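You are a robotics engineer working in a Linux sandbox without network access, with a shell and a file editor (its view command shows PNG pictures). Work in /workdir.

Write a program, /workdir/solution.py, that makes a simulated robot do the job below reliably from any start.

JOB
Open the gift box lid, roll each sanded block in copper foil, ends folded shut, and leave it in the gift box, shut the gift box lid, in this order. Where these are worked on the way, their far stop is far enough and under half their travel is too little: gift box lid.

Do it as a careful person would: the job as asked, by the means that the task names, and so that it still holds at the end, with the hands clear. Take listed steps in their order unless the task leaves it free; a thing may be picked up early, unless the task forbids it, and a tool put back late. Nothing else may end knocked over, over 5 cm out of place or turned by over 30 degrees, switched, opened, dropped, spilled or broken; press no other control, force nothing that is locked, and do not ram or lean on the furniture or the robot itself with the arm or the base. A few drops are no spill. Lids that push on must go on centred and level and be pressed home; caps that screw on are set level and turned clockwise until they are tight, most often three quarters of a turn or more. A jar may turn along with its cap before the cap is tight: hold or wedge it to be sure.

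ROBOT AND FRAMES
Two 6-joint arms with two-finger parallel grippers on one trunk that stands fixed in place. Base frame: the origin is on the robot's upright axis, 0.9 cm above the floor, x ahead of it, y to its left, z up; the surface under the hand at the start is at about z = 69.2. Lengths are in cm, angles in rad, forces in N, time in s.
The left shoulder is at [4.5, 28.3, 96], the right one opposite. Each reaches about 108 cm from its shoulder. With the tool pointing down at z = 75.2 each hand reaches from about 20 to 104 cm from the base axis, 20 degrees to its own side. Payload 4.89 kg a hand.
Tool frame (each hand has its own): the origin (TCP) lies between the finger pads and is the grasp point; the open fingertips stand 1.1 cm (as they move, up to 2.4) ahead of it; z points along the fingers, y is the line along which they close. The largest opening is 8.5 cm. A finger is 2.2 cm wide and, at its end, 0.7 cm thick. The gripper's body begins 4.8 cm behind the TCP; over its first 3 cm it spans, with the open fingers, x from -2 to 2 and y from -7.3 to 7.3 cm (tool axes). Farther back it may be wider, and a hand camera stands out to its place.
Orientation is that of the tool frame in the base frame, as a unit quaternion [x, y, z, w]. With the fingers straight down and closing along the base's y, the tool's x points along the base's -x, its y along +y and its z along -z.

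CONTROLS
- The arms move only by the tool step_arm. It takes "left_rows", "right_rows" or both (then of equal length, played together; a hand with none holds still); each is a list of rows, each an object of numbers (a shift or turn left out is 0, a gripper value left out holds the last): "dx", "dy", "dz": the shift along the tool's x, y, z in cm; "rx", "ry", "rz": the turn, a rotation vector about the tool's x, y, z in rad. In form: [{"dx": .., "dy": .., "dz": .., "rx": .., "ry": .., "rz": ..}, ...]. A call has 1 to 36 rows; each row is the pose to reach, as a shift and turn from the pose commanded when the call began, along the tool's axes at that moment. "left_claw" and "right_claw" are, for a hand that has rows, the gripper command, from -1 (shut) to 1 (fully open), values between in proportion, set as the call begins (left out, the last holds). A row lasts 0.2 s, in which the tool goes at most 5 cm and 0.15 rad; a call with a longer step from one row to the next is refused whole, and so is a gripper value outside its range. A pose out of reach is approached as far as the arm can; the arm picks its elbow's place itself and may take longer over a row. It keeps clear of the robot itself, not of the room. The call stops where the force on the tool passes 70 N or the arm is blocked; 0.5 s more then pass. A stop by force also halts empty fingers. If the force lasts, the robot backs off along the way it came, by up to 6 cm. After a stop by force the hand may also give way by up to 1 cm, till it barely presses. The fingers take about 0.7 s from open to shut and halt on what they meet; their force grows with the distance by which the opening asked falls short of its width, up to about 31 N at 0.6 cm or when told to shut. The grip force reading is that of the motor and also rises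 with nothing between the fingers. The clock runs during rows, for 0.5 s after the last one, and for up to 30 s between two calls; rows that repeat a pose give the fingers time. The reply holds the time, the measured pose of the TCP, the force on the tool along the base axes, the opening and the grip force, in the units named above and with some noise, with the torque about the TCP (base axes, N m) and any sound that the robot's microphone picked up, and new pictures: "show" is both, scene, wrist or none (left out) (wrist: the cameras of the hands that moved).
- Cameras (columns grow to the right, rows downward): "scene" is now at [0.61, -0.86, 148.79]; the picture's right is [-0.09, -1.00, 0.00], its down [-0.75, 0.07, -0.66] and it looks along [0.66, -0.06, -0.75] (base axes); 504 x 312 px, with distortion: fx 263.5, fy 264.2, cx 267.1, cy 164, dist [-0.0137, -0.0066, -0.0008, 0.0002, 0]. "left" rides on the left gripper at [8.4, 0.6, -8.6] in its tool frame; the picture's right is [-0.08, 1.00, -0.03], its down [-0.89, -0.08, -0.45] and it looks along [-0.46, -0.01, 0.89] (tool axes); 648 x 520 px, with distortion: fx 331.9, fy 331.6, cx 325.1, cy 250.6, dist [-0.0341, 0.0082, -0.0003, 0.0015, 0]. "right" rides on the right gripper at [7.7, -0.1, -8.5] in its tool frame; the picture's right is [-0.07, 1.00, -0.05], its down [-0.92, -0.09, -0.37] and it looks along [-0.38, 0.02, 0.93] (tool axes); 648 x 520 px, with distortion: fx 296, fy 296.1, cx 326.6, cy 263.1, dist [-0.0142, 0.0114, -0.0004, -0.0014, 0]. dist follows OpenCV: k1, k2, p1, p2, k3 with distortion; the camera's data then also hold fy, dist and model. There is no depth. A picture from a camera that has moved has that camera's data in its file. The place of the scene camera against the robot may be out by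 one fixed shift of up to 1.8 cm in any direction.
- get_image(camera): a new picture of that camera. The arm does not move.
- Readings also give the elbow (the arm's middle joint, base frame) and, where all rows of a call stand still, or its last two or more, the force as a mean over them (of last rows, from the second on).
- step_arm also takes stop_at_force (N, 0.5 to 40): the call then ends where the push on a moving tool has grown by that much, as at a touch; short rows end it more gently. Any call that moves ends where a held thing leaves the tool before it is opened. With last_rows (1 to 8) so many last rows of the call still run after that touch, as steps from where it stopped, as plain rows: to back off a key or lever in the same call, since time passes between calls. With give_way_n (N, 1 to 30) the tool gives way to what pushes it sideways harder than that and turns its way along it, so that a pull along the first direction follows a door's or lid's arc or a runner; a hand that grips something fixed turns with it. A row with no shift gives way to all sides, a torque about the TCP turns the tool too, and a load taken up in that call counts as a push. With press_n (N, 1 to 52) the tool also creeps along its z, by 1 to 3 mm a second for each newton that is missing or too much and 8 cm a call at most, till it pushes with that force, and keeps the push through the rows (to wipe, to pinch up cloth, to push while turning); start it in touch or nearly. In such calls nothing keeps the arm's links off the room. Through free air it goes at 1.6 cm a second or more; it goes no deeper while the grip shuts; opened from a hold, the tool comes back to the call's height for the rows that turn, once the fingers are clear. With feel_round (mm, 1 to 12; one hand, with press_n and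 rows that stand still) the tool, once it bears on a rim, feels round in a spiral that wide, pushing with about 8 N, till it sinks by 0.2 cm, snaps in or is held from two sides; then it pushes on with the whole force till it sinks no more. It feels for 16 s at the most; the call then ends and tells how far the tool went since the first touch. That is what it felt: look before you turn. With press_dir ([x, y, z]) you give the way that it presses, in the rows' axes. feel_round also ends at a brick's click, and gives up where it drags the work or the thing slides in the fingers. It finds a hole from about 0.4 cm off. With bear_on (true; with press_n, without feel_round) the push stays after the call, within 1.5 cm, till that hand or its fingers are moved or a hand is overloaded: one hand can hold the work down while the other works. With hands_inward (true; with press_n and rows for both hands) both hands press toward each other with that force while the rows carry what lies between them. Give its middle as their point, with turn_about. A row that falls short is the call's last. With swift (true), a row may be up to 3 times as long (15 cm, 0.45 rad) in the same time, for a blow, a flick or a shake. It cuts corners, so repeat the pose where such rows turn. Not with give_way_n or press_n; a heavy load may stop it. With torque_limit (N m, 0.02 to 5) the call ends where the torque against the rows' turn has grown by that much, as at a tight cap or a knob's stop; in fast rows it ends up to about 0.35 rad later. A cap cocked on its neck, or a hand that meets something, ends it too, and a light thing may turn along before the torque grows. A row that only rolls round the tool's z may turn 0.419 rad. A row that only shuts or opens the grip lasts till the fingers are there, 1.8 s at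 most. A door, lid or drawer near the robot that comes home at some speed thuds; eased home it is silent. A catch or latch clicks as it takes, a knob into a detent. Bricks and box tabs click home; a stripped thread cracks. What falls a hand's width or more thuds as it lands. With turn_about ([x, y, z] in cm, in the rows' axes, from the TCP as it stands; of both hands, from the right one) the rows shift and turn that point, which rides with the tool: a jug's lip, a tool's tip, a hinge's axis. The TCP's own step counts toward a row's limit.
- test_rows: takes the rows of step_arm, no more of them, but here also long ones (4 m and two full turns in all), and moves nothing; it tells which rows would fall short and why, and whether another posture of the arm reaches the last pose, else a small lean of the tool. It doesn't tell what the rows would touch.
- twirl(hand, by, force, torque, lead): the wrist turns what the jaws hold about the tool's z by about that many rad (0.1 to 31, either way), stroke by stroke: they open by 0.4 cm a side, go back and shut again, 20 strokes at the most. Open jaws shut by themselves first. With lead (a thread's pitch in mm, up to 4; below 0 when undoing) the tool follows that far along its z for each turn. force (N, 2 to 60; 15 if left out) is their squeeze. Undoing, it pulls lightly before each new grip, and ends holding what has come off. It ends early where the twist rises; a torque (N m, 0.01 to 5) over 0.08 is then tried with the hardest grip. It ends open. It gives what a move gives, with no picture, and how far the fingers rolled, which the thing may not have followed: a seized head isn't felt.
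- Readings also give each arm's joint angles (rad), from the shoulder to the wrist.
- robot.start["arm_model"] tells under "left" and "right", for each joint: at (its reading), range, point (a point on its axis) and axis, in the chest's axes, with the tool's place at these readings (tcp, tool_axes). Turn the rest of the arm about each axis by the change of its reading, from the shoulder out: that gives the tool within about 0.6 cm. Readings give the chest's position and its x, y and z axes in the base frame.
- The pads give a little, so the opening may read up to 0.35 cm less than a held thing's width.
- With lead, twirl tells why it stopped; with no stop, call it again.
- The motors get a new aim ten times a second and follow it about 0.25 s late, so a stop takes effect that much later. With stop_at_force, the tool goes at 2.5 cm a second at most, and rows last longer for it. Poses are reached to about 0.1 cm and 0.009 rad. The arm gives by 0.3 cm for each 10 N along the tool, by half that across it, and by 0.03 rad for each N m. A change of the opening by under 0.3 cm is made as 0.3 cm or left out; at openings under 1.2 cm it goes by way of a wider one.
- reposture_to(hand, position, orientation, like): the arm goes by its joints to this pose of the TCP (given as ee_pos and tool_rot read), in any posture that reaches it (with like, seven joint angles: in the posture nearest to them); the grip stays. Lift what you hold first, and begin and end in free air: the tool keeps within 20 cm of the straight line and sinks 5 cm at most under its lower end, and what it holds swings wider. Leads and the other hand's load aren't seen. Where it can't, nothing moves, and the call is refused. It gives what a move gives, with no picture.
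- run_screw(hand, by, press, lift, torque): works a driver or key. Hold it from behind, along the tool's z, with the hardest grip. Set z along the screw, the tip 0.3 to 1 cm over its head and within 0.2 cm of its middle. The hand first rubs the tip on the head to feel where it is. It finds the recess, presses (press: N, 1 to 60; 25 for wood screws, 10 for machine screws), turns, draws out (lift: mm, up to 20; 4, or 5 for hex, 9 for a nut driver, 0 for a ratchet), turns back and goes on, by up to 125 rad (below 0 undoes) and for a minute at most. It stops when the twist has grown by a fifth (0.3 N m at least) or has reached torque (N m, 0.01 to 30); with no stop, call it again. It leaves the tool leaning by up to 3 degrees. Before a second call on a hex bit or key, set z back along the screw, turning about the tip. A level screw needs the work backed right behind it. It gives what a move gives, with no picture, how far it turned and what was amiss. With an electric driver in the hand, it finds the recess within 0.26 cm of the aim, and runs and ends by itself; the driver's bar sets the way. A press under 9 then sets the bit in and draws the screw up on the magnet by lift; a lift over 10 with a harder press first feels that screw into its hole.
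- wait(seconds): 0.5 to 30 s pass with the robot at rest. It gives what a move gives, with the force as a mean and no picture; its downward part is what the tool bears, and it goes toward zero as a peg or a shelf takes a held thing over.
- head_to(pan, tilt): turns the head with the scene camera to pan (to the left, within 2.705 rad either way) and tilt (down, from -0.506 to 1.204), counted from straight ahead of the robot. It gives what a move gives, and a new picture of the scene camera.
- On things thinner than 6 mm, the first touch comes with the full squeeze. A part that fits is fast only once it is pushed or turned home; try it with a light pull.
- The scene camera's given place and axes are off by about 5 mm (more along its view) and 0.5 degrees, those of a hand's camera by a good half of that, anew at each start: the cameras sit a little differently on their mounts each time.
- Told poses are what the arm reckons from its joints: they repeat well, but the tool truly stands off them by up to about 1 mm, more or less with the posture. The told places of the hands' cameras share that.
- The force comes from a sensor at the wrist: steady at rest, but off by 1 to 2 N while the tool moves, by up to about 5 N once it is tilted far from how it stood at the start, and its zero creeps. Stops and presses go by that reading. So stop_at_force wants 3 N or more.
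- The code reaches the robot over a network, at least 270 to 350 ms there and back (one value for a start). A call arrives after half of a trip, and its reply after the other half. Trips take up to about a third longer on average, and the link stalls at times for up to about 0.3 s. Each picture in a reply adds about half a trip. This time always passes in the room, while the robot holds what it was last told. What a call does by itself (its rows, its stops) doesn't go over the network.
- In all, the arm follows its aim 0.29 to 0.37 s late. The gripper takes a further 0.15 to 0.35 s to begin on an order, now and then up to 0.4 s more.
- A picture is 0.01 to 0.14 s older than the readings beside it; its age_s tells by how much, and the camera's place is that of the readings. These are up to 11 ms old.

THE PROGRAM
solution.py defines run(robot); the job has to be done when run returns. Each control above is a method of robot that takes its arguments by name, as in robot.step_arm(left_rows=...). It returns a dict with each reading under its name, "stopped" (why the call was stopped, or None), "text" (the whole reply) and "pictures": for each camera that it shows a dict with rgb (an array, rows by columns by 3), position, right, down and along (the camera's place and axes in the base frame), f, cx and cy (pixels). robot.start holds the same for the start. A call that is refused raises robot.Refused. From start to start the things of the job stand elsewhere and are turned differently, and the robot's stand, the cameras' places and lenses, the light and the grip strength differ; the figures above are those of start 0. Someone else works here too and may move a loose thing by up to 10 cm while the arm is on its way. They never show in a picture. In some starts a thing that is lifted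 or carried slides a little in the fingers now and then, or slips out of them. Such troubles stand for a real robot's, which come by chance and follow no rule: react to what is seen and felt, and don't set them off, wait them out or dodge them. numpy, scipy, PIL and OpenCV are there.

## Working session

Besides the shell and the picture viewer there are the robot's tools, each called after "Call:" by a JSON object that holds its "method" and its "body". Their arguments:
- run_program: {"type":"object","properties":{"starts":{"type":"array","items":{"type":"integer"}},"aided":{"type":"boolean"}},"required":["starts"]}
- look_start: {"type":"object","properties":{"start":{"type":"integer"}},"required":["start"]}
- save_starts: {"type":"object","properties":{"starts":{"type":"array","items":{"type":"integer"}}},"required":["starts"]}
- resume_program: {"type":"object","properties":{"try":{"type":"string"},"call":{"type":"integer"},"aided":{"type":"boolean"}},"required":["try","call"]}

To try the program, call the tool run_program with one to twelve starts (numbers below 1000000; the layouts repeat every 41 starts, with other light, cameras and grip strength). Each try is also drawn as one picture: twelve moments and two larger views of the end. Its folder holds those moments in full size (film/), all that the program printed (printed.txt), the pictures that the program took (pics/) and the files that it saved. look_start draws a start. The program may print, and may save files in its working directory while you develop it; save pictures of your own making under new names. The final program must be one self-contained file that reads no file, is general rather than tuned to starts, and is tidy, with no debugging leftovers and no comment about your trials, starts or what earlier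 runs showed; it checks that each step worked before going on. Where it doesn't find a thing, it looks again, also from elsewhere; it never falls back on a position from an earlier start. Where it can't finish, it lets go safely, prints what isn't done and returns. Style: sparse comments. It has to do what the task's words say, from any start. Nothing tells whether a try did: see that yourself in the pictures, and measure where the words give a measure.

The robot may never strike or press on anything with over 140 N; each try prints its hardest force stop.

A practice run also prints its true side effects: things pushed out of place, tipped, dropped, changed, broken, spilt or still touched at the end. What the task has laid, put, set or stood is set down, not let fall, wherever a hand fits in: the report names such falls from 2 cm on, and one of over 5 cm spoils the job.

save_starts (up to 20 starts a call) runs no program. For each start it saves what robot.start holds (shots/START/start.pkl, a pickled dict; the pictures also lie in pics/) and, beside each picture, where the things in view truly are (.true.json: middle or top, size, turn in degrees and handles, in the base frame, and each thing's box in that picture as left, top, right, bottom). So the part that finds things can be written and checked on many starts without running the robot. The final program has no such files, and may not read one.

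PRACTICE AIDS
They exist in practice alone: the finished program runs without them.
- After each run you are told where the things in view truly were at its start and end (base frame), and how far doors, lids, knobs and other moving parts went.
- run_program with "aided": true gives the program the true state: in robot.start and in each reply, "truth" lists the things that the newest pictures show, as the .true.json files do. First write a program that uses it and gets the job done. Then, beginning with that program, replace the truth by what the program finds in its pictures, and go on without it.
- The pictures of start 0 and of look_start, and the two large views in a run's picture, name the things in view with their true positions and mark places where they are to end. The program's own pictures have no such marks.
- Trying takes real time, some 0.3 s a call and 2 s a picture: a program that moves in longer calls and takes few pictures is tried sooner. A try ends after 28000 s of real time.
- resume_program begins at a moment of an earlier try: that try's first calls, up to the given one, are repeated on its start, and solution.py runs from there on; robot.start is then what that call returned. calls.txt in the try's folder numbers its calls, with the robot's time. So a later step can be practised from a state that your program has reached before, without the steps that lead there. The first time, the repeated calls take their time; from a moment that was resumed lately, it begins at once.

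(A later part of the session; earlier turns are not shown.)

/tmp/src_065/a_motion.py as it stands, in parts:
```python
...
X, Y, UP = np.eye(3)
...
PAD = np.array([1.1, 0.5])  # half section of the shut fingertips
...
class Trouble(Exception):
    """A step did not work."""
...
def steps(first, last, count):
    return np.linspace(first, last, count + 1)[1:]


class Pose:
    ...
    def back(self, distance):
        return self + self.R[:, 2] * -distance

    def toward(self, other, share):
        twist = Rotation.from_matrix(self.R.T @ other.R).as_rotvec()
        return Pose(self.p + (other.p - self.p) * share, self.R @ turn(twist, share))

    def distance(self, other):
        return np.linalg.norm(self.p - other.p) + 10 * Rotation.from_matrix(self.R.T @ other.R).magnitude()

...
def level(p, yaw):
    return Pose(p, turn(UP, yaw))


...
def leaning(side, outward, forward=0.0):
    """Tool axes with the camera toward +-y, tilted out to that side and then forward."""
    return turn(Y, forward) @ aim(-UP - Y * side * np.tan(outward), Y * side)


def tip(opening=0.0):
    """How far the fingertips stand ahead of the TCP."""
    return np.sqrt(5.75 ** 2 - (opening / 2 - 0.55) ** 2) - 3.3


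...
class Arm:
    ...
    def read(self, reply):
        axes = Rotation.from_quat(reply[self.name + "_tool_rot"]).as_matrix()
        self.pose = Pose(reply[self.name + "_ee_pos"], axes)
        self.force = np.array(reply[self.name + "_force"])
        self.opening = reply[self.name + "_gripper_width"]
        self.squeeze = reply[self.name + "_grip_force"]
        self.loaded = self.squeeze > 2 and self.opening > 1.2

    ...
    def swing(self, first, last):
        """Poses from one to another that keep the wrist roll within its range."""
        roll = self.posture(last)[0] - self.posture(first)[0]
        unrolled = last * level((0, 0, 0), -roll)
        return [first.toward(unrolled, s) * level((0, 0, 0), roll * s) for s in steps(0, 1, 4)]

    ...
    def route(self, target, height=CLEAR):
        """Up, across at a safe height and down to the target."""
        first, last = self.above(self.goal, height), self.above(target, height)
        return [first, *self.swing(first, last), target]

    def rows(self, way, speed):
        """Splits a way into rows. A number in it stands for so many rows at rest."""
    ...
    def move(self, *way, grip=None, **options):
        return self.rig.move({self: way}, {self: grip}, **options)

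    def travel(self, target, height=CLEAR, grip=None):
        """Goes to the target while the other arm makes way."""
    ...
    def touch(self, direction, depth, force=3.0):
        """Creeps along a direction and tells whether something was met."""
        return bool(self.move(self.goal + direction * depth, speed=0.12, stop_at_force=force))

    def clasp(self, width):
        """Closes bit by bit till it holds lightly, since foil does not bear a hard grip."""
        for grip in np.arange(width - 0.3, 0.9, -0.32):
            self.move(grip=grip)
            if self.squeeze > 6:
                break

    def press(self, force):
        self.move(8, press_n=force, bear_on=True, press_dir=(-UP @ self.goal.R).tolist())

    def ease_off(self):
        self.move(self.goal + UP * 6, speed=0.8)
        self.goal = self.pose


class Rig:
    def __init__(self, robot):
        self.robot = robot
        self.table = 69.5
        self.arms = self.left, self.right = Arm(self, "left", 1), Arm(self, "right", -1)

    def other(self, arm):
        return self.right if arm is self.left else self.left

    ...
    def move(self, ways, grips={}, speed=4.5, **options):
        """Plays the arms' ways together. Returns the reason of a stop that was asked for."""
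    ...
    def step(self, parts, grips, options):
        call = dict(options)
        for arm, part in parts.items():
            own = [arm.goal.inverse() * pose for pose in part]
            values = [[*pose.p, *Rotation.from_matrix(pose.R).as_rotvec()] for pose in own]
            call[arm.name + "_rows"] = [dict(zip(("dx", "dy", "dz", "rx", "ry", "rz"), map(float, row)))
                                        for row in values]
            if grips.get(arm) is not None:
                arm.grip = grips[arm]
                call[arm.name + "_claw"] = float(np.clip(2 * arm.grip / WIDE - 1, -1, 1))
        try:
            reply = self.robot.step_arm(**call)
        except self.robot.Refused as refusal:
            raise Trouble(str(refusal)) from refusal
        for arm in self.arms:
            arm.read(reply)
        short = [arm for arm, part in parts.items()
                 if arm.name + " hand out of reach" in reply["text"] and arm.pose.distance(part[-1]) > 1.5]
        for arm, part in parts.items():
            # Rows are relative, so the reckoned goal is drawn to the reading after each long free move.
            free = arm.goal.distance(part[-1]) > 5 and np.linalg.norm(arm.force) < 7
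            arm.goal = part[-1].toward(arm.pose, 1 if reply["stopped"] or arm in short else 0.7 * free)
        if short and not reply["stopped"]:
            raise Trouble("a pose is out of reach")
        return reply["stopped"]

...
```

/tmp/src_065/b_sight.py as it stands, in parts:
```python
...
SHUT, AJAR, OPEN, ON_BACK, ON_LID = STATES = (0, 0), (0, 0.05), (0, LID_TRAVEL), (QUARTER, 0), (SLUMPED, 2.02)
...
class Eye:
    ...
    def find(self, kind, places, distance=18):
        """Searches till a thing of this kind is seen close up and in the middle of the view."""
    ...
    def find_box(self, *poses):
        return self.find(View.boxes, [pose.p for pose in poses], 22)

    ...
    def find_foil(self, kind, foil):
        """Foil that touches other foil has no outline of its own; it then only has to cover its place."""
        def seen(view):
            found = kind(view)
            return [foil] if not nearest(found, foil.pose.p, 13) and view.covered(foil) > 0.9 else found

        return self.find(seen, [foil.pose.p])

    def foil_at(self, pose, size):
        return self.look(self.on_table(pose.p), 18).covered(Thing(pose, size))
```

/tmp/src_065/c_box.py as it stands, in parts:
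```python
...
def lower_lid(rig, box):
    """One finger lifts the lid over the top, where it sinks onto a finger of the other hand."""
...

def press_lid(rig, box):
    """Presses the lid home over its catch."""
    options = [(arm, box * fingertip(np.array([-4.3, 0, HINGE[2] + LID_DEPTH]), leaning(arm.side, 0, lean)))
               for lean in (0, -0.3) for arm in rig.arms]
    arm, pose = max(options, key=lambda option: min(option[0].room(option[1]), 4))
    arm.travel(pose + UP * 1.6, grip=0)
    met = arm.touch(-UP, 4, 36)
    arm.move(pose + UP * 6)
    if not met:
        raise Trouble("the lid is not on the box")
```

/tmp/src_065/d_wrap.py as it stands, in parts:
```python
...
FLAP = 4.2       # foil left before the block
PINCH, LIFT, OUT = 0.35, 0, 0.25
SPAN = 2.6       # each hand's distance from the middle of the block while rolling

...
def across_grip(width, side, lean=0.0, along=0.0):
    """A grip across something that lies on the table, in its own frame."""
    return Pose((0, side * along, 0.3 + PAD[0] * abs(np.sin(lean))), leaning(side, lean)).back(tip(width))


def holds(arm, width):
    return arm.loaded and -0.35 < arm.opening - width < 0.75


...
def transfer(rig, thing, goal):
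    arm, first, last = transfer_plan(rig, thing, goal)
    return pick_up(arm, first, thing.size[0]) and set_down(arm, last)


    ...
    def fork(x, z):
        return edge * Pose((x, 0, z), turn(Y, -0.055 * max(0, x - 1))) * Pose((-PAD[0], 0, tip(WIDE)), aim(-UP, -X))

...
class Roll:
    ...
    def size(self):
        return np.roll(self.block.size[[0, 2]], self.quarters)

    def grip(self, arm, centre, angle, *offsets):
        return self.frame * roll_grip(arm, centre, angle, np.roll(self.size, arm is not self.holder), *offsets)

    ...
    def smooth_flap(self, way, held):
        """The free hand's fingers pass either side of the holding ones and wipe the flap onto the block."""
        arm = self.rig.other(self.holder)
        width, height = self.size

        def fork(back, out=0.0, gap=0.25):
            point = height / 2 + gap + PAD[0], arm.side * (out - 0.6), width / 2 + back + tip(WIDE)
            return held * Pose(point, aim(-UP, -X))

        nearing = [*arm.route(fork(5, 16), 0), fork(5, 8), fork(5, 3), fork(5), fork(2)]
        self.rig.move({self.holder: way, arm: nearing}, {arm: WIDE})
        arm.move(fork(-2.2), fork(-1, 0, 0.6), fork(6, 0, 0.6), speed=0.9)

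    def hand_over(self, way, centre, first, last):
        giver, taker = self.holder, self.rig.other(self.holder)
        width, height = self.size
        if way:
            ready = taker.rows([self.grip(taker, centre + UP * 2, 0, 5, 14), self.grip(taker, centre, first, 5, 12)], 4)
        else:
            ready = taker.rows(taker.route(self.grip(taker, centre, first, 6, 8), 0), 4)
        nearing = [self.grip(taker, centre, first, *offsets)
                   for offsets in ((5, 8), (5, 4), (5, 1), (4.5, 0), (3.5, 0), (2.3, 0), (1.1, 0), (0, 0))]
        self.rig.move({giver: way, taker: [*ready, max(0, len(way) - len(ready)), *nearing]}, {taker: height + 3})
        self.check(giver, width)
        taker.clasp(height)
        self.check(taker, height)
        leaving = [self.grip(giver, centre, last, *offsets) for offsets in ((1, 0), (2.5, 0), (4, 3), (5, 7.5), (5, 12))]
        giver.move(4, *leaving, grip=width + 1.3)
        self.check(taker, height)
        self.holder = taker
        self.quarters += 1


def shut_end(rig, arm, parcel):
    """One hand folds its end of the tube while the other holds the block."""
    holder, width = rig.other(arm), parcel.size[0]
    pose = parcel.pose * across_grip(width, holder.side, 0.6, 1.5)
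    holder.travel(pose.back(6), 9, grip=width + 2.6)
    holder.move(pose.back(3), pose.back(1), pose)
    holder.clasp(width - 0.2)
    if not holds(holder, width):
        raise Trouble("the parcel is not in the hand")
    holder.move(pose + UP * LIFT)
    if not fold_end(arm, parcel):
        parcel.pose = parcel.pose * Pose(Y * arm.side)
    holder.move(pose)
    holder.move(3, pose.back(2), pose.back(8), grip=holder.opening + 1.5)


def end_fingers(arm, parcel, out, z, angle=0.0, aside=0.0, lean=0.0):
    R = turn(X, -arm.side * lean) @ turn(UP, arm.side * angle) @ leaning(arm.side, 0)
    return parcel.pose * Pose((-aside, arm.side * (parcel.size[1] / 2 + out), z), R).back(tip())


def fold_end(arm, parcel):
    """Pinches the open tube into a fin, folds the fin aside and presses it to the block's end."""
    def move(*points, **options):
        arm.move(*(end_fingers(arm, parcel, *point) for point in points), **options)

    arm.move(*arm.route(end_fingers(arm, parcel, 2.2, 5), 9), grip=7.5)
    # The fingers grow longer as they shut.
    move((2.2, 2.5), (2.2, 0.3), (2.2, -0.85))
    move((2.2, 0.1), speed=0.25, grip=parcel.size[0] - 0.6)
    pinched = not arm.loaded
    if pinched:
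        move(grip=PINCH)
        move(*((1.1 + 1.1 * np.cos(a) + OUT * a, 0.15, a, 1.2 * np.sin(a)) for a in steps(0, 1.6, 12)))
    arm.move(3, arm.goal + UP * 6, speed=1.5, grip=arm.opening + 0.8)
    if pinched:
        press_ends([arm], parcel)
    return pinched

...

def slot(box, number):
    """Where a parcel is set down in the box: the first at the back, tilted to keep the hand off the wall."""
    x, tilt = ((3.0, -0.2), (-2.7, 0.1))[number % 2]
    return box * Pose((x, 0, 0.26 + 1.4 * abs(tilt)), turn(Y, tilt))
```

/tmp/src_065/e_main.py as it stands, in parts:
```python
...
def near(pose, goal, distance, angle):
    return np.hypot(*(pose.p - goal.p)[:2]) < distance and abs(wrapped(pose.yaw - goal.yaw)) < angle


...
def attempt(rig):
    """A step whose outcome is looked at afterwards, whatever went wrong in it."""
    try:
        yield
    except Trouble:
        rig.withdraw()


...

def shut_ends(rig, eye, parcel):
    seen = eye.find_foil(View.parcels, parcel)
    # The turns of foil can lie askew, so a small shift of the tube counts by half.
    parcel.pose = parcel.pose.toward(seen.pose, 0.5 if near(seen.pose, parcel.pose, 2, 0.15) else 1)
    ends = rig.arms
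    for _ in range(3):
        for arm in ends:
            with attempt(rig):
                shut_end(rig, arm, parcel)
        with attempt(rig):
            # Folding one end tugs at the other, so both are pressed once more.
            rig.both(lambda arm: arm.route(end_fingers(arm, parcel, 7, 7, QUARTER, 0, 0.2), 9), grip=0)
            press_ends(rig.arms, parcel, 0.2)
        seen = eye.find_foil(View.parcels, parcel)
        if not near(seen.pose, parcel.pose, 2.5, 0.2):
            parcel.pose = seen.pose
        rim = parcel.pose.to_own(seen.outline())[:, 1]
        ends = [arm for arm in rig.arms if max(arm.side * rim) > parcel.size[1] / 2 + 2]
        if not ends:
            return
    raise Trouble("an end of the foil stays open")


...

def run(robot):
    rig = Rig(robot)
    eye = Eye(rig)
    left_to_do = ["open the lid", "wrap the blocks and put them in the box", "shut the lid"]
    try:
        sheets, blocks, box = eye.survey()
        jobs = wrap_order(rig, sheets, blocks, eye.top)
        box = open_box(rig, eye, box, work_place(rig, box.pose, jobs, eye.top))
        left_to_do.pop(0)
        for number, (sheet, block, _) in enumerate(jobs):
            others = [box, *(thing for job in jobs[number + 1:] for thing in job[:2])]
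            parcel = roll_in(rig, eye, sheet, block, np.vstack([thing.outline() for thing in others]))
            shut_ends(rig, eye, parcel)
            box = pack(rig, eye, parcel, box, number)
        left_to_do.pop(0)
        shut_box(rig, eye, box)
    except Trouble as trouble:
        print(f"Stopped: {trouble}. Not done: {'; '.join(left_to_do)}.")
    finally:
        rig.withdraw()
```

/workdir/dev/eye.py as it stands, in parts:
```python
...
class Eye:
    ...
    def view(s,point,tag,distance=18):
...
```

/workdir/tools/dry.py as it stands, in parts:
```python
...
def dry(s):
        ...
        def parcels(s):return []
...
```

```bash
cd /workdir && python3 - <<'E'
import re
p='/workdir/src/d_wrap.py';s=open(p).read()
s=s.replace("PINCH, LIFT, OUT = 0.35, 0, 0.25\n","")
a=s.index("def shut_end(");b=s.index("def slot(")
s=s[:a]+'''def shut_end(rig, arm, parcel):
    """One hand folds its end of the tube while the other holds the block."""
    holder, width = rig.other(arm), parcel.size[0]
    pose = parcel.pose * across_grip(width, holder.side, 0.6, 1.5)
    holder.travel(pose.back(5), 9, grip=width + 2.6)
    holder.move(pose, speed=0.5, stop_at_force=15)
    if holder.pose.distance(pose) < 1:
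        holder.clasp(width - 0.2)
    if not holds(holder, width):
        raise Trouble("the parcel is not in the hand")
    fold_end(arm, parcel)
    holder.move(3, pose.back(2), pose.back(8), grip=holder.opening + 1.5)


def fold_end(arm, parcel):
    """Wipes the top of the open tube down, pinches its sides in and presses them to the block's end."""
    def fingers(gap, z):
        point = 0, arm.side * (end + gap + PAD[0]), z + tip()
        return parcel.pose * Pose(point, leaning(arm.side, 0))

    for end in parcel.size[1] / 2 + np.array([0, 0.6, 1.2]):
        arm.move(*arm.route(fingers(0.45, 3.4), 9), grip=0.5)
        arm.move(fingers(0.45, 0.35), speed=0.5, stop_at_force=15)
        if arm.pose.p[2] < fingers(0, 1.5).p[2]:
            break
    else:
        raise Trouble("the end of the block is not found")
    arm.move(fingers(1, 0.6), fingers(2.8, 1), fingers(3.8, 1.2))
    # The fingers grow shorter as they open.
    arm.move(3, fingers(2.9, -0.85), fingers(1.1, -0.85), speed=1, grip=7.5)
    arm.move(fingers(1.1, 0.1), speed=0.25, grip=parcel.size[0] - 0.6)
    arm.move(grip=0.35)
    arm.move(fingers(3.4, 0.3), 2, grip=0.7)
    arm.move(fingers(0, 0.2), speed=0.5, stop_at_force=6)
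    arm.move(fingers(0.9, 0.2), fingers(1.9, 0.5), fingers(2.4, 1.5), fingers(2.9, 7))


'''+s[b:]
s=s.replace("""        arm.move(fork(-2.2), fork(-1, 0, 0.6), fork(6, 0, 0.6), speed=0.9)
""","""        arm.move(fork(-2.2), speed=0.5, stop_at_force=20)
        arm.move(arm.goal + held.R @ (0.35, 0, 1.2), fork(6, 0, 0.6), speed=0.9)
""")
s=s.replace("""        if way:
            ready = taker.rows([self.grip(taker, centre + UP * 2, 0, 5, 14), self.grip(taker, centre, first, 5, 12)], 4)
        else:
            ready = taker.rows(taker.route(self.grip(taker, centre, first, 6, 8), 0), 4)
""","""        if way:
            ready = [self.grip(taker, centre + UP * 2, 0, 5, 14), self.grip(taker, centre, first, 5, 12)]
        else:
            ready = taker.route(self.grip(taker, centre, first, 6, 8), 0)
        ready = taker.rows(ready, 4)
""")
s=s.replace("""        leaving = [self.grip(giver, centre, last, *offsets) for offsets in ((1, 0), (2.5, 0), (4, 3), (5, 7.5), (5, 12))]
""","""        leaving = [self.grip(giver, centre, last, *offsets)
                   for offsets in ((1, 0), (2.5, 0), (4, 3), (5, 7.5), (5, 12))]
""")
open(p,'w').write(s)

p='/workdir/src/a_motion.py';s=open(p).read()
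s=s.replace("""        return [first, *self.swing(first, last), target]
""","""        sinking = steps(0, 1, int(last.distance(target) / 3) + 1)
        return [first, *self.swing(first, last), *(last.toward(target, s) for s in sinking)]
""")
s=s.replace('''"""Up, across at a safe height and down to the target."""''','''"""Up, across at a safe height and more slowly down to the target."""''')
s=s.replace("""        self.table = 69.5
""","""        self.table = 69.5
        self.clicks = 0
""")
s=s.replace("""            arm.read(reply)
        short""","""            arm.read(reply)
        self.clicks += "click" in reply["text"]
        short""")
open(p,'w').write(s)

p='/workdir/src/c_box.py';s=open(p).read()
s=s.replace('''def press_lid(rig, box):
    """Presses the lid home over its catch."""''','''def press_lid(rig, box):
    """Presses the lid home, and tells whether its catch was heard."""''')
s=s.replace("""    met = arm.touch(-UP, 4, 36)
    arm.move(pose + UP * 6)
    if not met:
        raise Trouble("the lid is not on the box")
""","""    clicks = rig.clicks
    if arm.touch(-UP, 4.6, 36) and rig.clicks == clicks:
        arm.press(50)
    arm.ease_off()
    return rig.clicks > clicks
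""")
open(p,'w').write(s)

p='/workdir/src/e_main.py';s=open(p).read()
a=s.index("def shut_ends(");b=s.index("def run(")
s=s[:a]+'''def loose_parcels(box, packed):
    """Picks out the parcels in a view that are not among those packed so far."""
    slots = [slot(box.pose, number).p for number in range(packed)]
    return lambda view: [seen for seen in view.parcels() if all(seen.distance(point) > 2 for point in slots)]


def shut_ends(rig, eye, parcel, loose):
    def gapes(arm):
        beyond = parcel.pose * Pose(Y * arm.side * (parcel.size[1] / 2 + 1.6))
        return eye.foil_at(beyond, (parcel.size[0], 1, 1)) > 0.7

    for tries_left in (3, 2, 1, 0):
        seen = eye.find_foil(loose, parcel)
        # The turns of foil can lie askew, so a small shift of the outline is none of the block.
        if not near(seen.pose, parcel.pose, 1.8, 0.17):
            parcel.pose = seen.pose
        ends = rig.arms if tries_left == 3 else list(filter(gapes, rig.arms))
        if not ends:
            return
        if not tries_left:
            raise Trouble("an end of the foil stays open")
        for arm in ends:
            with attempt(rig):
                shut_end(rig, arm, parcel)


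def pack(rig, eye, parcel, box, number):
    empty = box = eye.find_box(box.pose)
    for _ in range(4):
        arrived = False
        with attempt(rig):
            arrived = transfer(rig, parcel, slot(box.pose, number))
        box = eye.find_box(box.pose)
        within = box.filled > empty.filled + 0.06
        if arrived and within:
            break
        try:
            parcel.pose = eye.find(loose_parcels(box, number), [parcel.pose.p, box.pose.p]).pose
        except Trouble:
            break
    if not within:
        raise Trouble("a parcel is not in the box")
    return box


def shut_box(rig, eye, box):
    front = box.pose.R[:, 0]
    for _ in range(6):
        pose = box.pose * level((0, 0, 0), np.pi * (box.pose.R[:, 0] @ front < 0))
        lowered, clicked = box.state != OPEN, False
        with attempt(rig):
            if lowered:
                clicked = press_lid(rig, pose)
            else:
                lower_lid(rig, pose)
        box = eye.find_box(pose)
        if lowered and box.state == SHUT or clicked and box.state == AJAR:
            return
    raise Trouble("the lid does not shut")


'''+s[b:]
s=s.replace("shut_ends(rig, eye, parcel)\n","shut_ends(rig, eye, parcel, loose_parcels(box, number))\n")
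open(p,'w').write(s)
E
grep -n "end_fingers\|press_ends\|fold_end\|shut_end" tools/dry.py; sed -n 1,200p tools/dry.py
```

```text
# kinematic dry run of the whole job on saved layouts
import sys;sys.path.insert(0,'/workdir/tools')
import off,collections
from off import *
HAND=np.array([(8.7,0,-10,3.2),(0,0,-11,3.8),(0,0,-16,4.5),(0,0,-22,6),(0,0,-27,6),*[(0,s*y,z,r) for s in(1,-1) for y,z,r in((4.6,.3,1.1),(5.3,-3,1.6),(5.5,-6.5,2))]]);BOXV=np.array([[(-7.2,-10.1,0),(7,10.1,4.7)],[(7,-10.1,3),(21,10.1,6)],[(20,-7,3),(21,7,7.4)]])
def dry(s):
    rig0,box0,sheets,blocks=scene(s);W=types.SimpleNamespace(box=box0,state=SHUT,n=0,folded=False);low=collections.defaultdict(lambda:99);T=collections.Counter();info=[]
    F=level((sheets[0].pose.p+sheets[1].pose.p)/2,sheets[0].pose.yaw)
    def step(self,parts,grips,options):
        f=sys._getframe(1)
        while f.f_code.co_name in('step','move','both','touch','press','ease_off','<lambda>','travel','squeeze','let_go','clasp'): f=f.f_back
        T[f.f_code.co_name]+=len(next(iter(parts.values())))*.2+1.1
        for arm,part in parts.items():
            low[f.f_code.co_name]=min(low[f.f_code.co_name],arm.room(*part));arm.goal=part[-1];arm.pose=arm.goal+Y*arm.side*.6
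            if grips.get(arm) is not None: arm.grip=arm.opening=grips[arm];arm.loaded=False
            if W.state==OPEN and f.f_code.co_name not in('lower_lid','set_down'):
                for p in part:
                    q=W.box.to_own(p.to_base(HAND[:,:3]-np.outer(np.sign(HAND[:,1])*np.interp(HAND[:,2],(-6.5,-3,.3),(.9,3.6,4.2)),Y)*(1-arm.grip/8.5)))
                    d=min((np.linalg.norm(np.maximum(np.maximum(lo-q,q-hi),0),axis=1)-HAND[:,3]).min() for lo,hi in BOXV)
                    k='box_'+f.f_code.co_name;low[k]=min(low[k],d-1)
    def clasp(a,w): a.move(grip=w);a.loaded=True
    Arm.clasp=clasp
    Rig.step=step;off.holds=lambda a,w:True
    def touch(self,d,depth,force=3): self.move(self.goal+d*depth*.45,speed=.12);return True
    Arm.touch=touch
    class V:
        exposure=0
        def __init__(s,pic,point,shift=0):s.point=point;s.camera=Pose(point+UP*27)
        def table_top(s):return F.to_base([(-14,-36,0),(67,-36,0),(67,38,0),(-14,38,0)])[:,:2]
        def bluish_places(s,t):return [W.box.p]
        def sheets(s):return list(sheets)
        def blocks(s):return list(blocks)
        def parcels(s):return []
        def boxes(s):return [Box(W.box,W.state,s)]
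        def covered(s,t):return W.n*.15 if isinstance(t,Box) else float(t.size[2]>0)
    off.View=V;Eye.picture=lambda s,c:T.update({"pic":.6})
    def patch(name,after):
        f=ORIG.setdefault(name,getattr(off,name))
        def g(*a): r=f(*a);after(*a);return r
        setattr(off,name,g)
    patch('carry_box',lambda r,b,p:(setattr(W,'box',p),info.append(f'carry{np.round(b.p[:2])}{b.yaw:.1f}>{np.round(p.p[:2])}{p.yaw:.1f}')));patch('open_lid',lambda *a:setattr(W,'state',OPEN));patch('lower_lid',lambda *a:setattr(W,'state',SHUT))
    def moved(r,t,g):
        if t in blocks:t.pose=g;W.b=t
        else:W.n+=1;blocks.remove(W.b)
    patch('transfer',moved)
    def slid(r,t,g):info.append(f'slide{np.linalg.norm(t.pose.p-g.p):.0f}');t.pose=g;W.b.pose=seat(t)
    patch('slide_sheet',slid)
    ft=ORIG.setdefault('ft',Eye.feel_table);Eye.feel_table=lambda e,sh:(ft(e,sh),setattr(e.rig,'table',rig0.table))
    off.log=print
    run(types.SimpleNamespace(start=rig0.robot.start))
    bad={k:round(float(v),1) for k,v in low.items() if v<0}
    if bad or len(sys.argv)>1: print(s,int(sum(T.values())),*info,bad)
    return T
ORIG={}
A=[dry(int(s)) for s in sys.argv[1:] or range(41)]
print({k:int(v/len(A)) for k,v in sum(A,collections.Counter()).items()})
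```

```bash
cd /workdir && python3 - <<'E'
p='/workdir/src/d_wrap.py';s=open(p).read()
s=s.replace("""    # The fingers grow shorter as they open.
    arm.move(3, fingers(2.9, -0.85), fingers(1.1, -0.85), speed=1, grip=7.5)
""","""    arm.move(grip=7.5)
    low = 0.1 + tip(7.5) - tip()
    arm.move(fingers(2.9, low), fingers(1.1, low), speed=1)
""")
open(p,'w').write(s)
p='/workdir/tools/dry.py';s=open(p).read()
s=s.replace("float(t.size[2]>0)","float(t.size[2]>1)").replace("arm.pose=arm.goal+Y*arm.side*.6","arm.pose=arm.goal+Y*arm.side*.6")
open(p,'w').write(s)
E
tools/build.sh dev/hook.py dev/spy.py && time python3 tools/dry.py
```

```text
2 659 slide8 {'box_hand_over': -0.7}
16 705 carry[61.  4.]-0.6>[71.  2.]-0.2 slide18 slide15 {'box_hand_over': -0.1}
38 697 carry[88. -2.]-2.9>[88. -2.]0.0 {'lower_lid': -0.2}
{'pic': 23, 'feel_table': 9, 'look': 128, 'carry_box': 25, 'open_lid': 17, 'undo_catch': 32, 'lay_down': 19, 'pick_up': 43, 'set_down': 40, 'raise_flap': 52, 'take': 15, 'smooth_flap': 22, 'hand_over': 79, 'turn_to': 5, 'wind': 4, 'shut_end': 41, 'fold_end': 79, 'lower_lid': 17, 'press_lid': 14, 'withdraw': 4, 'slide_sheet': 9}
real	1m14.720s
user	1m10.621s
sys	0m0.252s
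```

Call:
{"method": "run_program", "body": {"starts": [2051,2052,2053,2054,2055,2057,2059,2060,2062,2064,2068,2069]}}

```text
start 2051: the program ran to its end; ended at 736 s after 263 calls; force stops 0; side effects: none; picture: runs/067_start2051/film.png
truly, at the start (base frame, cm): gift box lid middle [79.0, 1.0, 75.8], turned to -0.0 degrees (shut 0.0, open 175.0); gift box top [78.9, 1.1, 70.7], turned 47.0 degrees; copper foil sheet middle [55.3, 16.1, 70.5], its own corners [[47.8, 26.4, 70.7], [46.0, 7.4, 70.7], [62.8, 5.8, 70.7], [64.7, 24.7, 70.7]], 100% lying open; copper foil sheet middle [53.1, -6.8, 70.5], its own corners [[45.6, 3.5, 70.7], [43.8, -15.4, 70.7], [60.6, -17.1, 70.7], [62.5, 1.8, 70.7]], 100% lying open; sanded block middle [68.3, 28.1, 71.3], turned -20.0 degrees; sanded block middle [79.8, -19.8, 71.3], turned -154.0 degrees
truly, at the end (base frame, cm): gift box lid middle [78.9, 1.1, 75.8], turned to -0.0 degrees (shut 0.0, open 175.0); gift box top [79.0, 1.1, 70.7], turned -92.0 degrees; copper foil sheet middle [81.5, 1.2, 71.8], its own corners [[82.8, 7.4, 71.0], [81.9, -5.1, 71.3], [81.5, -6.5, 71.7], [82.6, 8.7, 71.0]], 16% lying open; copper foil sheet middle [76.6, 1.8, 71.7], its own corners [[76.4, -4.6, 71.4], [76.6, 8.3, 71.1], [76.4, 10.4, 70.8], [76.0, -5.9, 70.9]], 17% lying open; gift box middle [78.8, 1.1, 72.8], turned -92.0 degrees
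truly, parts that move: gift box lid turns from 0 (shut) to 175 (open) degrees: -0 at the start, -0 to 175 on the way, -0 at the end

start 2052: the program ran to its end; ended at 684 s after 254 calls; force stops 0; side effects: none; picture: runs/067_start2052/film.png
truly, at the start (base frame, cm): gift box lid middle [70.9, 21.3, 75.9], turned to -0.0 degrees (shut 0.0, open 175.0); gift box top [71.0, 21.3, 70.8], turned -85.0 degrees; copper foil sheet middle [51.2, 23.8, 70.6], its own corners [[41.0, 31.4, 70.8], [44.9, 12.8, 70.8], [61.5, 16.2, 70.8], [57.6, 34.8, 70.8]], 100% lying open; copper foil sheet middle [55.9, 1.3, 70.6], its own corners [[45.7, 8.9, 70.8], [49.5, -9.7, 70.8], [66.2, -6.3, 70.8], [62.3, 12.3, 70.8]], 100% lying open; sanded block middle [65.4, 43.2, 71.4], turned -91.0 degrees; sanded block middle [72.4, -8.8, 71.4], turned -176.0 degrees
truly, at the end (base frame, cm): gift box lid middle [71.0, 21.3, 75.9], turned to -0.0 degrees (shut 0.0, open 175.0); gift box top [71.1, 21.3, 70.8], turned -86.0 degrees; copper foil sheet middle [68.1, 21.1, 71.9], its own corners [[68.0, 27.0, 71.6], [69.1, 15.4, 72.0], [69.0, 13.2, 70.9], [67.8, 28.0, 70.9]], 14% lying open; copper foil sheet middle [73.7, 21.7, 72.0], its own corners [[73.4, 28.5, 71.2], [74.6, 15.7, 71.8], [74.5, 13.9, 70.9], [73.5, 30.4, 71.0]], 14% lying open; gift box middle [70.9, 21.3, 72.9], turned -86.0 degrees
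truly, parts that move: gift box lid turns from 0 (shut) to 175 (open) degrees: -0 at the start, -0 to 175 on the way, -0 at the end

start 2053: the program ran to its end; ended at 739 s after 276 calls; force stops 0; side effects: none; picture: runs/067_start2053/film.png
truly, at the start (base frame, cm): gift box lid middle [86.8, -10.1, 75.1], turned to -0.0 degrees (shut 0.0, open 175.0); gift box top [86.7, -10.1, 70.0], turned 62.0 degrees; copper foil sheet middle [61.1, 5.3, 69.8], its own corners [[52.3, 14.5, 70.0], [52.9, -4.5, 70.0], [69.9, -3.9, 70.0], [69.3, 15.1, 70.0]], 100% lying open; copper foil sheet middle [61.8, -17.7, 69.8], its own corners [[53.1, -8.4, 70.0], [53.6, -27.4, 70.0], [70.6, -26.9, 70.0], [70.0, -7.9, 70.0]], 100% lying open; sanded block middle [73.7, 14.5, 70.6], turned -109.0 degrees; sanded block middle [74.0, -25.8, 70.6], turned -91.0 degrees; gift box middle [86.9, -10.2, 72.1], turned 62.0 degrees
truly, at the end (base frame, cm): gift box lid middle [87.0, -9.9, 75.1], turned to -0.0 degrees (shut 0.0, open 175.0); gift box top [87.1, -9.9, 70.0], turned -89.0 degrees; copper foil sheet middle [84.5, -10.5, 71.1], its own corners [[84.2, -17.5, 71.1], [84.1, -3.5, 70.3], [84.2, -2.4, 70.1], [83.5, -18.8, 70.2]], 16% lying open; copper foil sheet middle [90.2, -9.7, 71.2], its own corners [[89.9, -16.7, 70.8], [89.7, -3.4, 70.7], [89.8, -1.5, 70.2], [89.6, -17.8, 70.2]], 16% lying open; gift box middle [86.9, -9.9, 72.1], turned -89.0 degrees
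truly, parts that move: gift box lid turns from 0 (shut) to 175 (open) degrees: -0 at the start, -0 to 175 on the way, -0 at the end

start 2054: the program ran to its end; ended at 696 s after 262 calls; force stops 1, the hardest at 70 N; side effects: none; picture: runs/067_start2054/film.png
truly, at the start (base frame, cm): gift box lid middle [87.2, 4.2, 75.5], turned to -0.0 degrees (shut 0.0, open 175.0); gift box top [87.3, 4.1, 70.4], turned -137.0 degrees; copper foil sheet middle [57.5, 11.1, 70.2], its own corners [[48.7, 20.3, 70.4], [49.4, 1.3, 70.4], [66.3, 1.9, 70.4], [65.7, 20.9, 70.4]], 100% lying open; copper foil sheet middle [58.3, -11.9, 70.2], its own corners [[49.5, -2.7, 70.4], [50.1, -21.7, 70.4], [67.1, -21.1, 70.4], [66.5, -2.1, 70.4]], 100% lying open; sanded block middle [71.2, 23.3, 71.0], turned 109.0 degrees; sanded block middle [73.6, -19.3, 71.0], turned -28.0 degrees
truly, at the end (base frame, cm): gift box lid middle [87.5, 3.6, 75.5], turned to -0.0 degrees (shut 0.0, open 175.0); gift box top [87.6, 3.6, 70.4], turned -92.0 degrees; copper foil sheet middle [84.6, 3.9, 71.6], its own corners [[85.8, 9.8, 72.0], [83.5, -2.4, 71.6], [85.0, -3.9, 70.8], [85.3, 11.5, 70.7]], 15% lying open; copper foil sheet middle [90.2, 3.5, 71.5], its own corners [[91.1, 10.7, 71.5], [90.4, -3.0, 71.3], [90.4, -4.3, 70.5], [90.6, 11.3, 70.5]], 16% lying open; gift box middle [87.4, 3.6, 72.5], turned -92.0 degrees
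truly, parts that move: gift box lid turns from 0 (shut) to 175 (open) degrees: -0 at the start, -0 to 175 on the way, -0 at the end

start 2055: the program ran to its end; ended at 797 s after 273 calls; force stops 1, the hardest at 70 N; side effects: none; picture: runs/067_start2055/film.png
truly, at the start (base frame, cm): gift box lid middle [91.1, 21.0, 76.1], turned to -0.0 degrees (shut 0.0, open 175.0); gift box top [91.1, 20.9, 71.0], turned -176.0 degrees; copper foil sheet middle [64.3, 30.6, 70.8], its own corners [[54.5, 38.7, 71.0], [57.4, 19.9, 71.0], [74.1, 22.5, 71.0], [71.2, 41.3, 71.0]], 100% lying open; copper foil sheet middle [67.8, 7.9, 70.8], its own corners [[58.0, 16.0, 71.0], [60.9, -2.8, 71.0], [77.7, -0.2, 71.0], [74.8, 18.5, 71.0]], 100% lying open; sanded block middle [90.8, 49.2, 71.6], turned -150.0 degrees; sanded block middle [83.1, -4.8, 71.6], turned 87.0 degrees
truly, at the end (base frame, cm): gift box lid middle [87.2, 14.6, 76.1], turned to -0.0 degrees (shut 0.0, open 175.0); gift box top [87.3, 14.6, 71.0], turned -92.0 degrees; copper foil sheet middle [84.5, 14.8, 72.2], its own corners [[86.0, 21.0, 72.6], [84.8, 8.0, 71.9], [84.8, 7.2, 71.8], [84.9, 22.3, 71.3]], 16% lying open; copper foil sheet middle [90.0, 14.5, 72.2], its own corners [[90.7, 20.8, 71.8], [90.8, 8.0, 71.5], [89.7, 6.2, 71.3], [90.8, 21.6, 71.1]], 17% lying open; sanded block middle [84.7, 14.7, 72.1], turned -91.0 degrees; gift box middle [87.1, 14.6, 73.1], turned -92.0 degrees
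truly, parts that move: gift box lid turns from 0 (shut) to 175 (open) degrees: -0 at the start, -0 to 175 on the way, -0 at the end

start 2057: the program ran to its end; ended at 733 s after 271 calls; force stops 0; side effects: none; picture: runs/067_start2057/film.png
truly, at the start (base frame, cm): gift box lid middle [85.6, -3.3, 75.5], turned to -0.0 degrees (shut 0.0, open 175.0); gift box top [85.6, -3.4, 70.5], turned -146.0 degrees; copper foil sheet middle [62.9, 16.1, 70.2], its own corners [[54.5, 25.6, 70.5], [54.4, 6.6, 70.5], [71.3, 6.5, 70.5], [71.5, 25.5, 70.5]], 100% lying open; copper foil sheet middle [62.8, -6.9, 70.2], its own corners [[54.4, 2.7, 70.5], [54.3, -16.3, 70.5], [71.2, -16.5, 70.5], [71.4, 2.5, 70.5]], 100% lying open; sanded block middle [80.4, 21.6, 71.0], turned 20.0 degrees; sanded block middle [82.2, -18.8, 71.0], turned -173.0 degrees
truly, at the end (base frame, cm): gift box lid middle [86.2, -1.7, 75.5], turned to -0.0 degrees (shut 0.0, open 175.0); gift box top [86.3, -1.7, 70.5], turned -92.0 degrees; copper foil sheet middle [83.4, -1.6, 71.5], its own corners [[83.5, 5.2, 70.8], [83.6, -8.1, 71.2], [84.2, -9.6, 70.9], [83.3, 6.2, 70.7]], 14% lying open; copper foil sheet middle [89.3, -1.9, 71.6], its own corners [[89.1, -8.2, 71.2], [88.9, 4.9, 71.5], [88.8, 5.9, 70.7], [89.3, -9.7, 70.6]], 16% lying open; gift box middle [86.1, -1.7, 72.5], turned -92.0 degrees
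truly, parts that move: gift box lid turns from 0 (shut) to 175 (open) degrees: -0 at the start, -0 to 175 on the way, -0 at the end

start 2059: the program ran to its end; ended at 715 s after 267 calls; force stops 0; side effects: none; picture: runs/067_start2059/film.png
truly, at the start (base frame, cm): gift box lid middle [75.5, 20.4, 75.9], turned to -0.0 degrees (shut 0.0, open 175.0); gift box top [75.6, 20.4, 70.8], turned -68.0 degrees; copper foil sheet middle [54.2, 21.9, 70.6], its own corners [[44.2, 29.7, 70.8], [47.6, 11.0, 70.8], [64.3, 14.1, 70.8], [60.9, 32.8, 70.8]], 100% lying open; copper foil sheet middle [58.4, -0.7, 70.6], its own corners [[48.3, 7.1, 70.8], [51.7, -11.6, 70.8], [68.4, -8.6, 70.8], [65.0, 10.1, 70.8]], 100% lying open; sanded block middle [53.8, 35.5, 71.5], turned -3.0 degrees; sanded block middle [77.7, -3.5, 71.5], turned 34.0 degrees
truly, at the end (base frame, cm): gift box lid middle [75.6, 20.2, 75.9], turned to -0.0 degrees (shut 0.0, open 175.0); gift box top [75.7, 20.2, 70.8], turned -90.0 degrees; copper foil sheet middle [72.6, 20.5, 72.0], its own corners [[74.2, 26.6, 71.7], [73.0, 13.6, 71.5], [72.7, 12.7, 71.0], [72.9, 27.4, 71.4]], 17% lying open; copper foil sheet middle [78.0, 20.0, 72.1], its own corners [[78.6, 26.8, 71.5], [77.9, 13.7, 71.9], [77.9, 12.0, 71.6], [77.9, 27.6, 71.0]], 17% lying open; gift box middle [75.5, 20.2, 72.9], turned -90.0 degrees
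truly, parts that move: gift box lid turns from 0 (shut) to 175 (open) degrees: -0 at the start, -0 to 175 on the way, -0 at the end

start 2060: the program ran to its end; ended at 759 s after 276 calls; force stops 0; side effects: none; picture: runs/067_start2060/film.png
truly, at the start (base frame, cm): gift box lid middle [72.3, 15.7, 75.1], turned to -0.0 degrees (shut 0.0, open 175.0); gift box top [72.4, 15.7, 70.0], turned -115.0 degrees; copper foil sheet middle [47.3, 26.9, 69.8], its own corners [[36.7, 34.0, 70.0], [41.5, 15.6, 70.0], [57.9, 19.8, 70.0], [53.2, 38.2, 70.0]], 100% lying open; copper foil sheet middle [53.1, 4.6, 69.8], its own corners [[42.5, 11.7, 70.0], [47.2, -6.7, 70.0], [63.7, -2.5, 70.0], [59.0, 15.9, 70.0]], 100% lying open; sanded block middle [73.1, 31.2, 70.6], turned 11.0 degrees; sanded block middle [69.7, -6.7, 70.6], turned 39.0 degrees; gift box middle [72.2, 15.8, 72.1], turned -115.0 degrees
truly, at the end (base frame, cm): gift box lid middle [74.6, 13.7, 75.1], turned to -0.0 degrees (shut 0.0, open 175.0); gift box top [74.7, 13.7, 70.0], turned -91.0 degrees; copper foil sheet middle [71.6, 14.4, 71.4], its own corners [[71.9, 20.2, 70.8], [71.2, 7.4, 70.2], [70.5, 7.0, 71.2], [71.6, 21.9, 73.1]], 18% lying open; copper foil sheet middle [77.2, 13.6, 71.1], its own corners [[78.2, 20.3, 70.5], [77.4, 7.1, 70.7], [77.6, 5.7, 70.3], [77.1, 21.9, 70.4]], 16% lying open; gift box middle [74.5, 13.7, 72.1], turned -91.0 degrees
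truly, parts that move: gift box lid turns from 0 (shut) to 175 (open) degrees: -0 at the start, -0 to 175 on the way, -0 at the end

start 2062: the program ran to its end; ended at 702 s after 262 calls; force stops 1, the hardest at 70 N; side effects: none; picture: runs/067_start2062/film.png
truly, at the start (base frame, cm): gift box lid middle [72.8, 9.7, 75.7], turned to -0.0 degrees (shut 0.0, open 175.0); gift box top [72.9, 9.6, 70.7], turned -96.0 degrees; copper foil sheet middle [51.3, 19.0, 70.4], its own corners [[41.6, 27.2, 70.7], [44.2, 8.4, 70.7], [61.0, 10.7, 70.7], [58.4, 29.5, 70.7]], 100% lying open; copper foil sheet middle [54.4, -3.8, 70.4], its own corners [[44.8, 4.5, 70.7], [47.3, -14.4, 70.7], [64.1, -12.1, 70.7], [61.6, 6.7, 70.7]], 100% lying open; sanded block middle [58.2, 38.9, 71.3], turned -159.0 degrees; sanded block middle [76.4, -12.3, 71.3], turned -163.0 degrees; gift box middle [72.7, 9.7, 72.7], turned -96.0 degrees
truly, at the end (base frame, cm): gift box lid middle [75.0, 9.7, 75.7], turned to -0.0 degrees (shut 0.0, open 175.0); gift box top [75.1, 9.7, 70.7], turned -96.0 degrees; copper foil sheet middle [72.2, 10.2, 71.8], its own corners [[73.9, 16.4, 71.7], [72.1, 3.4, 71.9], [71.8, 2.5, 71.2], [74.1, 17.8, 70.8]], 17% lying open; copper foil sheet middle [77.6, 9.2, 71.8], its own corners [[79.3, 15.8, 71.1], [77.4, 3.0, 70.9], [76.9, 1.0, 71.8], [78.8, 16.8, 70.8]], 17% lying open; gift box middle [74.9, 9.7, 72.7], turned -96.0 degrees
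truly, parts that move: gift box lid turns from 0 (shut) to 175 (open) degrees: -0 at the start, -0 to 175 on the way, -0 at the end

start 2064: the program ran to its end; ended at 553 s after 208 calls; force stops 0; side effects: none; picture: runs/067_start2064/film.png
truly, at the start (base frame, cm): gift box lid middle [75.3, -16.2, 75.5], turned to -0.0 degrees (shut 0.0, open 175.0); gift box top [75.4, -16.2, 70.4], turned -113.0 degrees; copper foil sheet middle [57.5, 5.1, 70.2], its own corners [[50.9, 16.0, 70.4], [47.5, -2.7, 70.4], [64.1, -5.8, 70.4], [67.6, 12.9, 70.4]], 100% lying open; copper foil sheet middle [53.4, -17.5, 70.2], its own corners [[46.8, -6.6, 70.4], [43.3, -25.3, 70.4], [60.0, -28.4, 70.4], [63.5, -9.8, 70.4]], 100% lying open; sanded block middle [80.6, 13.7, 71.0], turned 64.0 degrees; sanded block middle [69.1, -33.7, 71.0], turned 71.0 degrees
truly, at the end (base frame, cm): gift box lid middle [89.1, -18.5, 74.7], turned to 175.0 degrees (shut 0.0, open 175.0); gift box top [75.4, -16.1, 70.4], turned -100.0 degrees; copper foil sheet middle [78.4, -16.9, 71.5], its own corners [[76.9, -22.8, 70.9], [79.8, -10.5, 71.1], [79.6, -9.1, 71.6], [77.3, -24.3, 70.5]], 17% lying open; copper foil sheet middle [51.5, -17.4, 71.2], its own corners [[53.8, -8.4, 71.6], [48.7, -25.9, 70.4], [54.9, -28.1, 70.6], [59.7, -9.7, 70.8]], 60% lying open; sanded block middle [78.2, -16.7, 71.6], turned -99.0 degrees; gift box middle [75.2, -16.1, 72.4], turned -100.0 degrees
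truly, parts that move: gift box lid turns from 0 (shut) to 175 (open) degrees: -0 at the start, -0 to 175 on the way, 175 at the end
Stopped: the block cannot be rolled. Not done: wrap the blocks and put them in the box; shut the lid.

start 2068: the program ran to its end; ended at 689 s after 257 calls; force stops 0; side effects: none; picture: runs/067_start2068/film.png
truly, at the start (base frame, cm): gift box lid middle [80.7, -0.4, 76.5], turned to -0.0 degrees (shut 0.0, open 175.0); gift box top [80.8, -0.4, 71.5], turned -99.0 degrees; copper foil sheet middle [66.5, 15.4, 71.2], its own corners [[59.8, 26.3, 71.5], [56.5, 7.6, 71.5], [73.2, 4.6, 71.5], [76.5, 23.3, 71.5]], 100% lying open; copper foil sheet middle [62.5, -7.2, 71.2], its own corners [[55.8, 3.6, 71.5], [52.5, -15.1, 71.5], [69.2, -18.1, 71.5], [72.5, 0.6, 71.5]], 100% lying open; sanded block middle [83.6, 17.0, 72.1], turned 152.0 degrees; sanded block middle [73.1, -23.4, 72.1], turned 57.0 degrees
truly, at the end (base frame, cm): gift box lid middle [85.0, -0.1, 76.5], turned to -0.0 degrees (shut 0.0, open 175.0); gift box top [85.1, -0.1, 71.5], turned -89.0 degrees; copper foil sheet middle [87.6, 0.3, 72.6], its own corners [[89.0, 6.3, 72.0], [87.5, -6.3, 73.2], [88.4, -6.8, 71.6], [87.8, 7.3, 72.7]], 16% lying open; copper foil sheet middle [82.8, 0.0, 72.6], its own corners [[82.5, -6.6, 72.0], [82.2, 6.3, 72.5], [82.0, 7.9, 71.6], [83.7, -8.1, 71.6]], 16% lying open; sanded block middle [82.5, -0.1, 72.6], turned 91.0 degrees; gift box middle [84.9, -0.1, 73.5], turned -89.0 degrees
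truly, parts that move: gift box lid turns from 0 (shut) to 175 (open) degrees: -0 at the start, -0 to 175 on the way, -0 at the end

start 2069: the program ran to its end; ended at 733 s after 265 calls; force stops 0; side effects: none; picture: runs/067_start2069/film.png
truly, at the start (base frame, cm): gift box lid middle [85.4, 4.5, 75.5], turned to -0.0 degrees (shut 0.0, open 175.0); gift box top [85.3, 4.5, 70.4], turned 115.0 degrees; copper foil sheet middle [61.2, 17.1, 70.2], its own corners [[51.5, 25.3, 70.4], [54.1, 6.5, 70.4], [70.9, 8.8, 70.4], [68.3, 27.6, 70.4]], 100% lying open; copper foil sheet middle [64.4, -5.7, 70.2], its own corners [[54.7, 2.5, 70.4], [57.3, -16.3, 70.4], [74.1, -14.0, 70.4], [71.5, 4.9, 70.4]], 100% lying open; sanded block middle [86.7, 22.0, 71.0], turned 163.0 degrees; sanded block middle [82.1, -15.2, 71.0], turned -8.0 degrees
truly, at the end (base frame, cm): gift box lid middle [85.7, 4.3, 75.5], turned to -0.0 degrees (shut 0.0, open 175.0); gift box top [85.8, 4.3, 70.4], turned -91.0 degrees; copper foil sheet middle [82.9, 4.5, 71.3], its own corners [[83.2, 11.1, 70.7], [82.6, -2.0, 71.3], [82.8, -2.2, 70.6], [85.1, 12.4, 70.8]], 15% lying open; copper foil sheet middle [88.4, 3.9, 71.5], its own corners [[89.0, 10.5, 72.0], [88.5, -2.7, 70.9], [88.6, -4.4, 70.6], [89.0, 11.6, 70.5]], 15% lying open; gift box middle [85.6, 4.3, 72.5], turned -91.0 degrees
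truly, parts that move: gift box lid turns from 0 (shut) to 175 (open) degrees: -0 at the start, -0 to 175 on the way, -0 at the end
```

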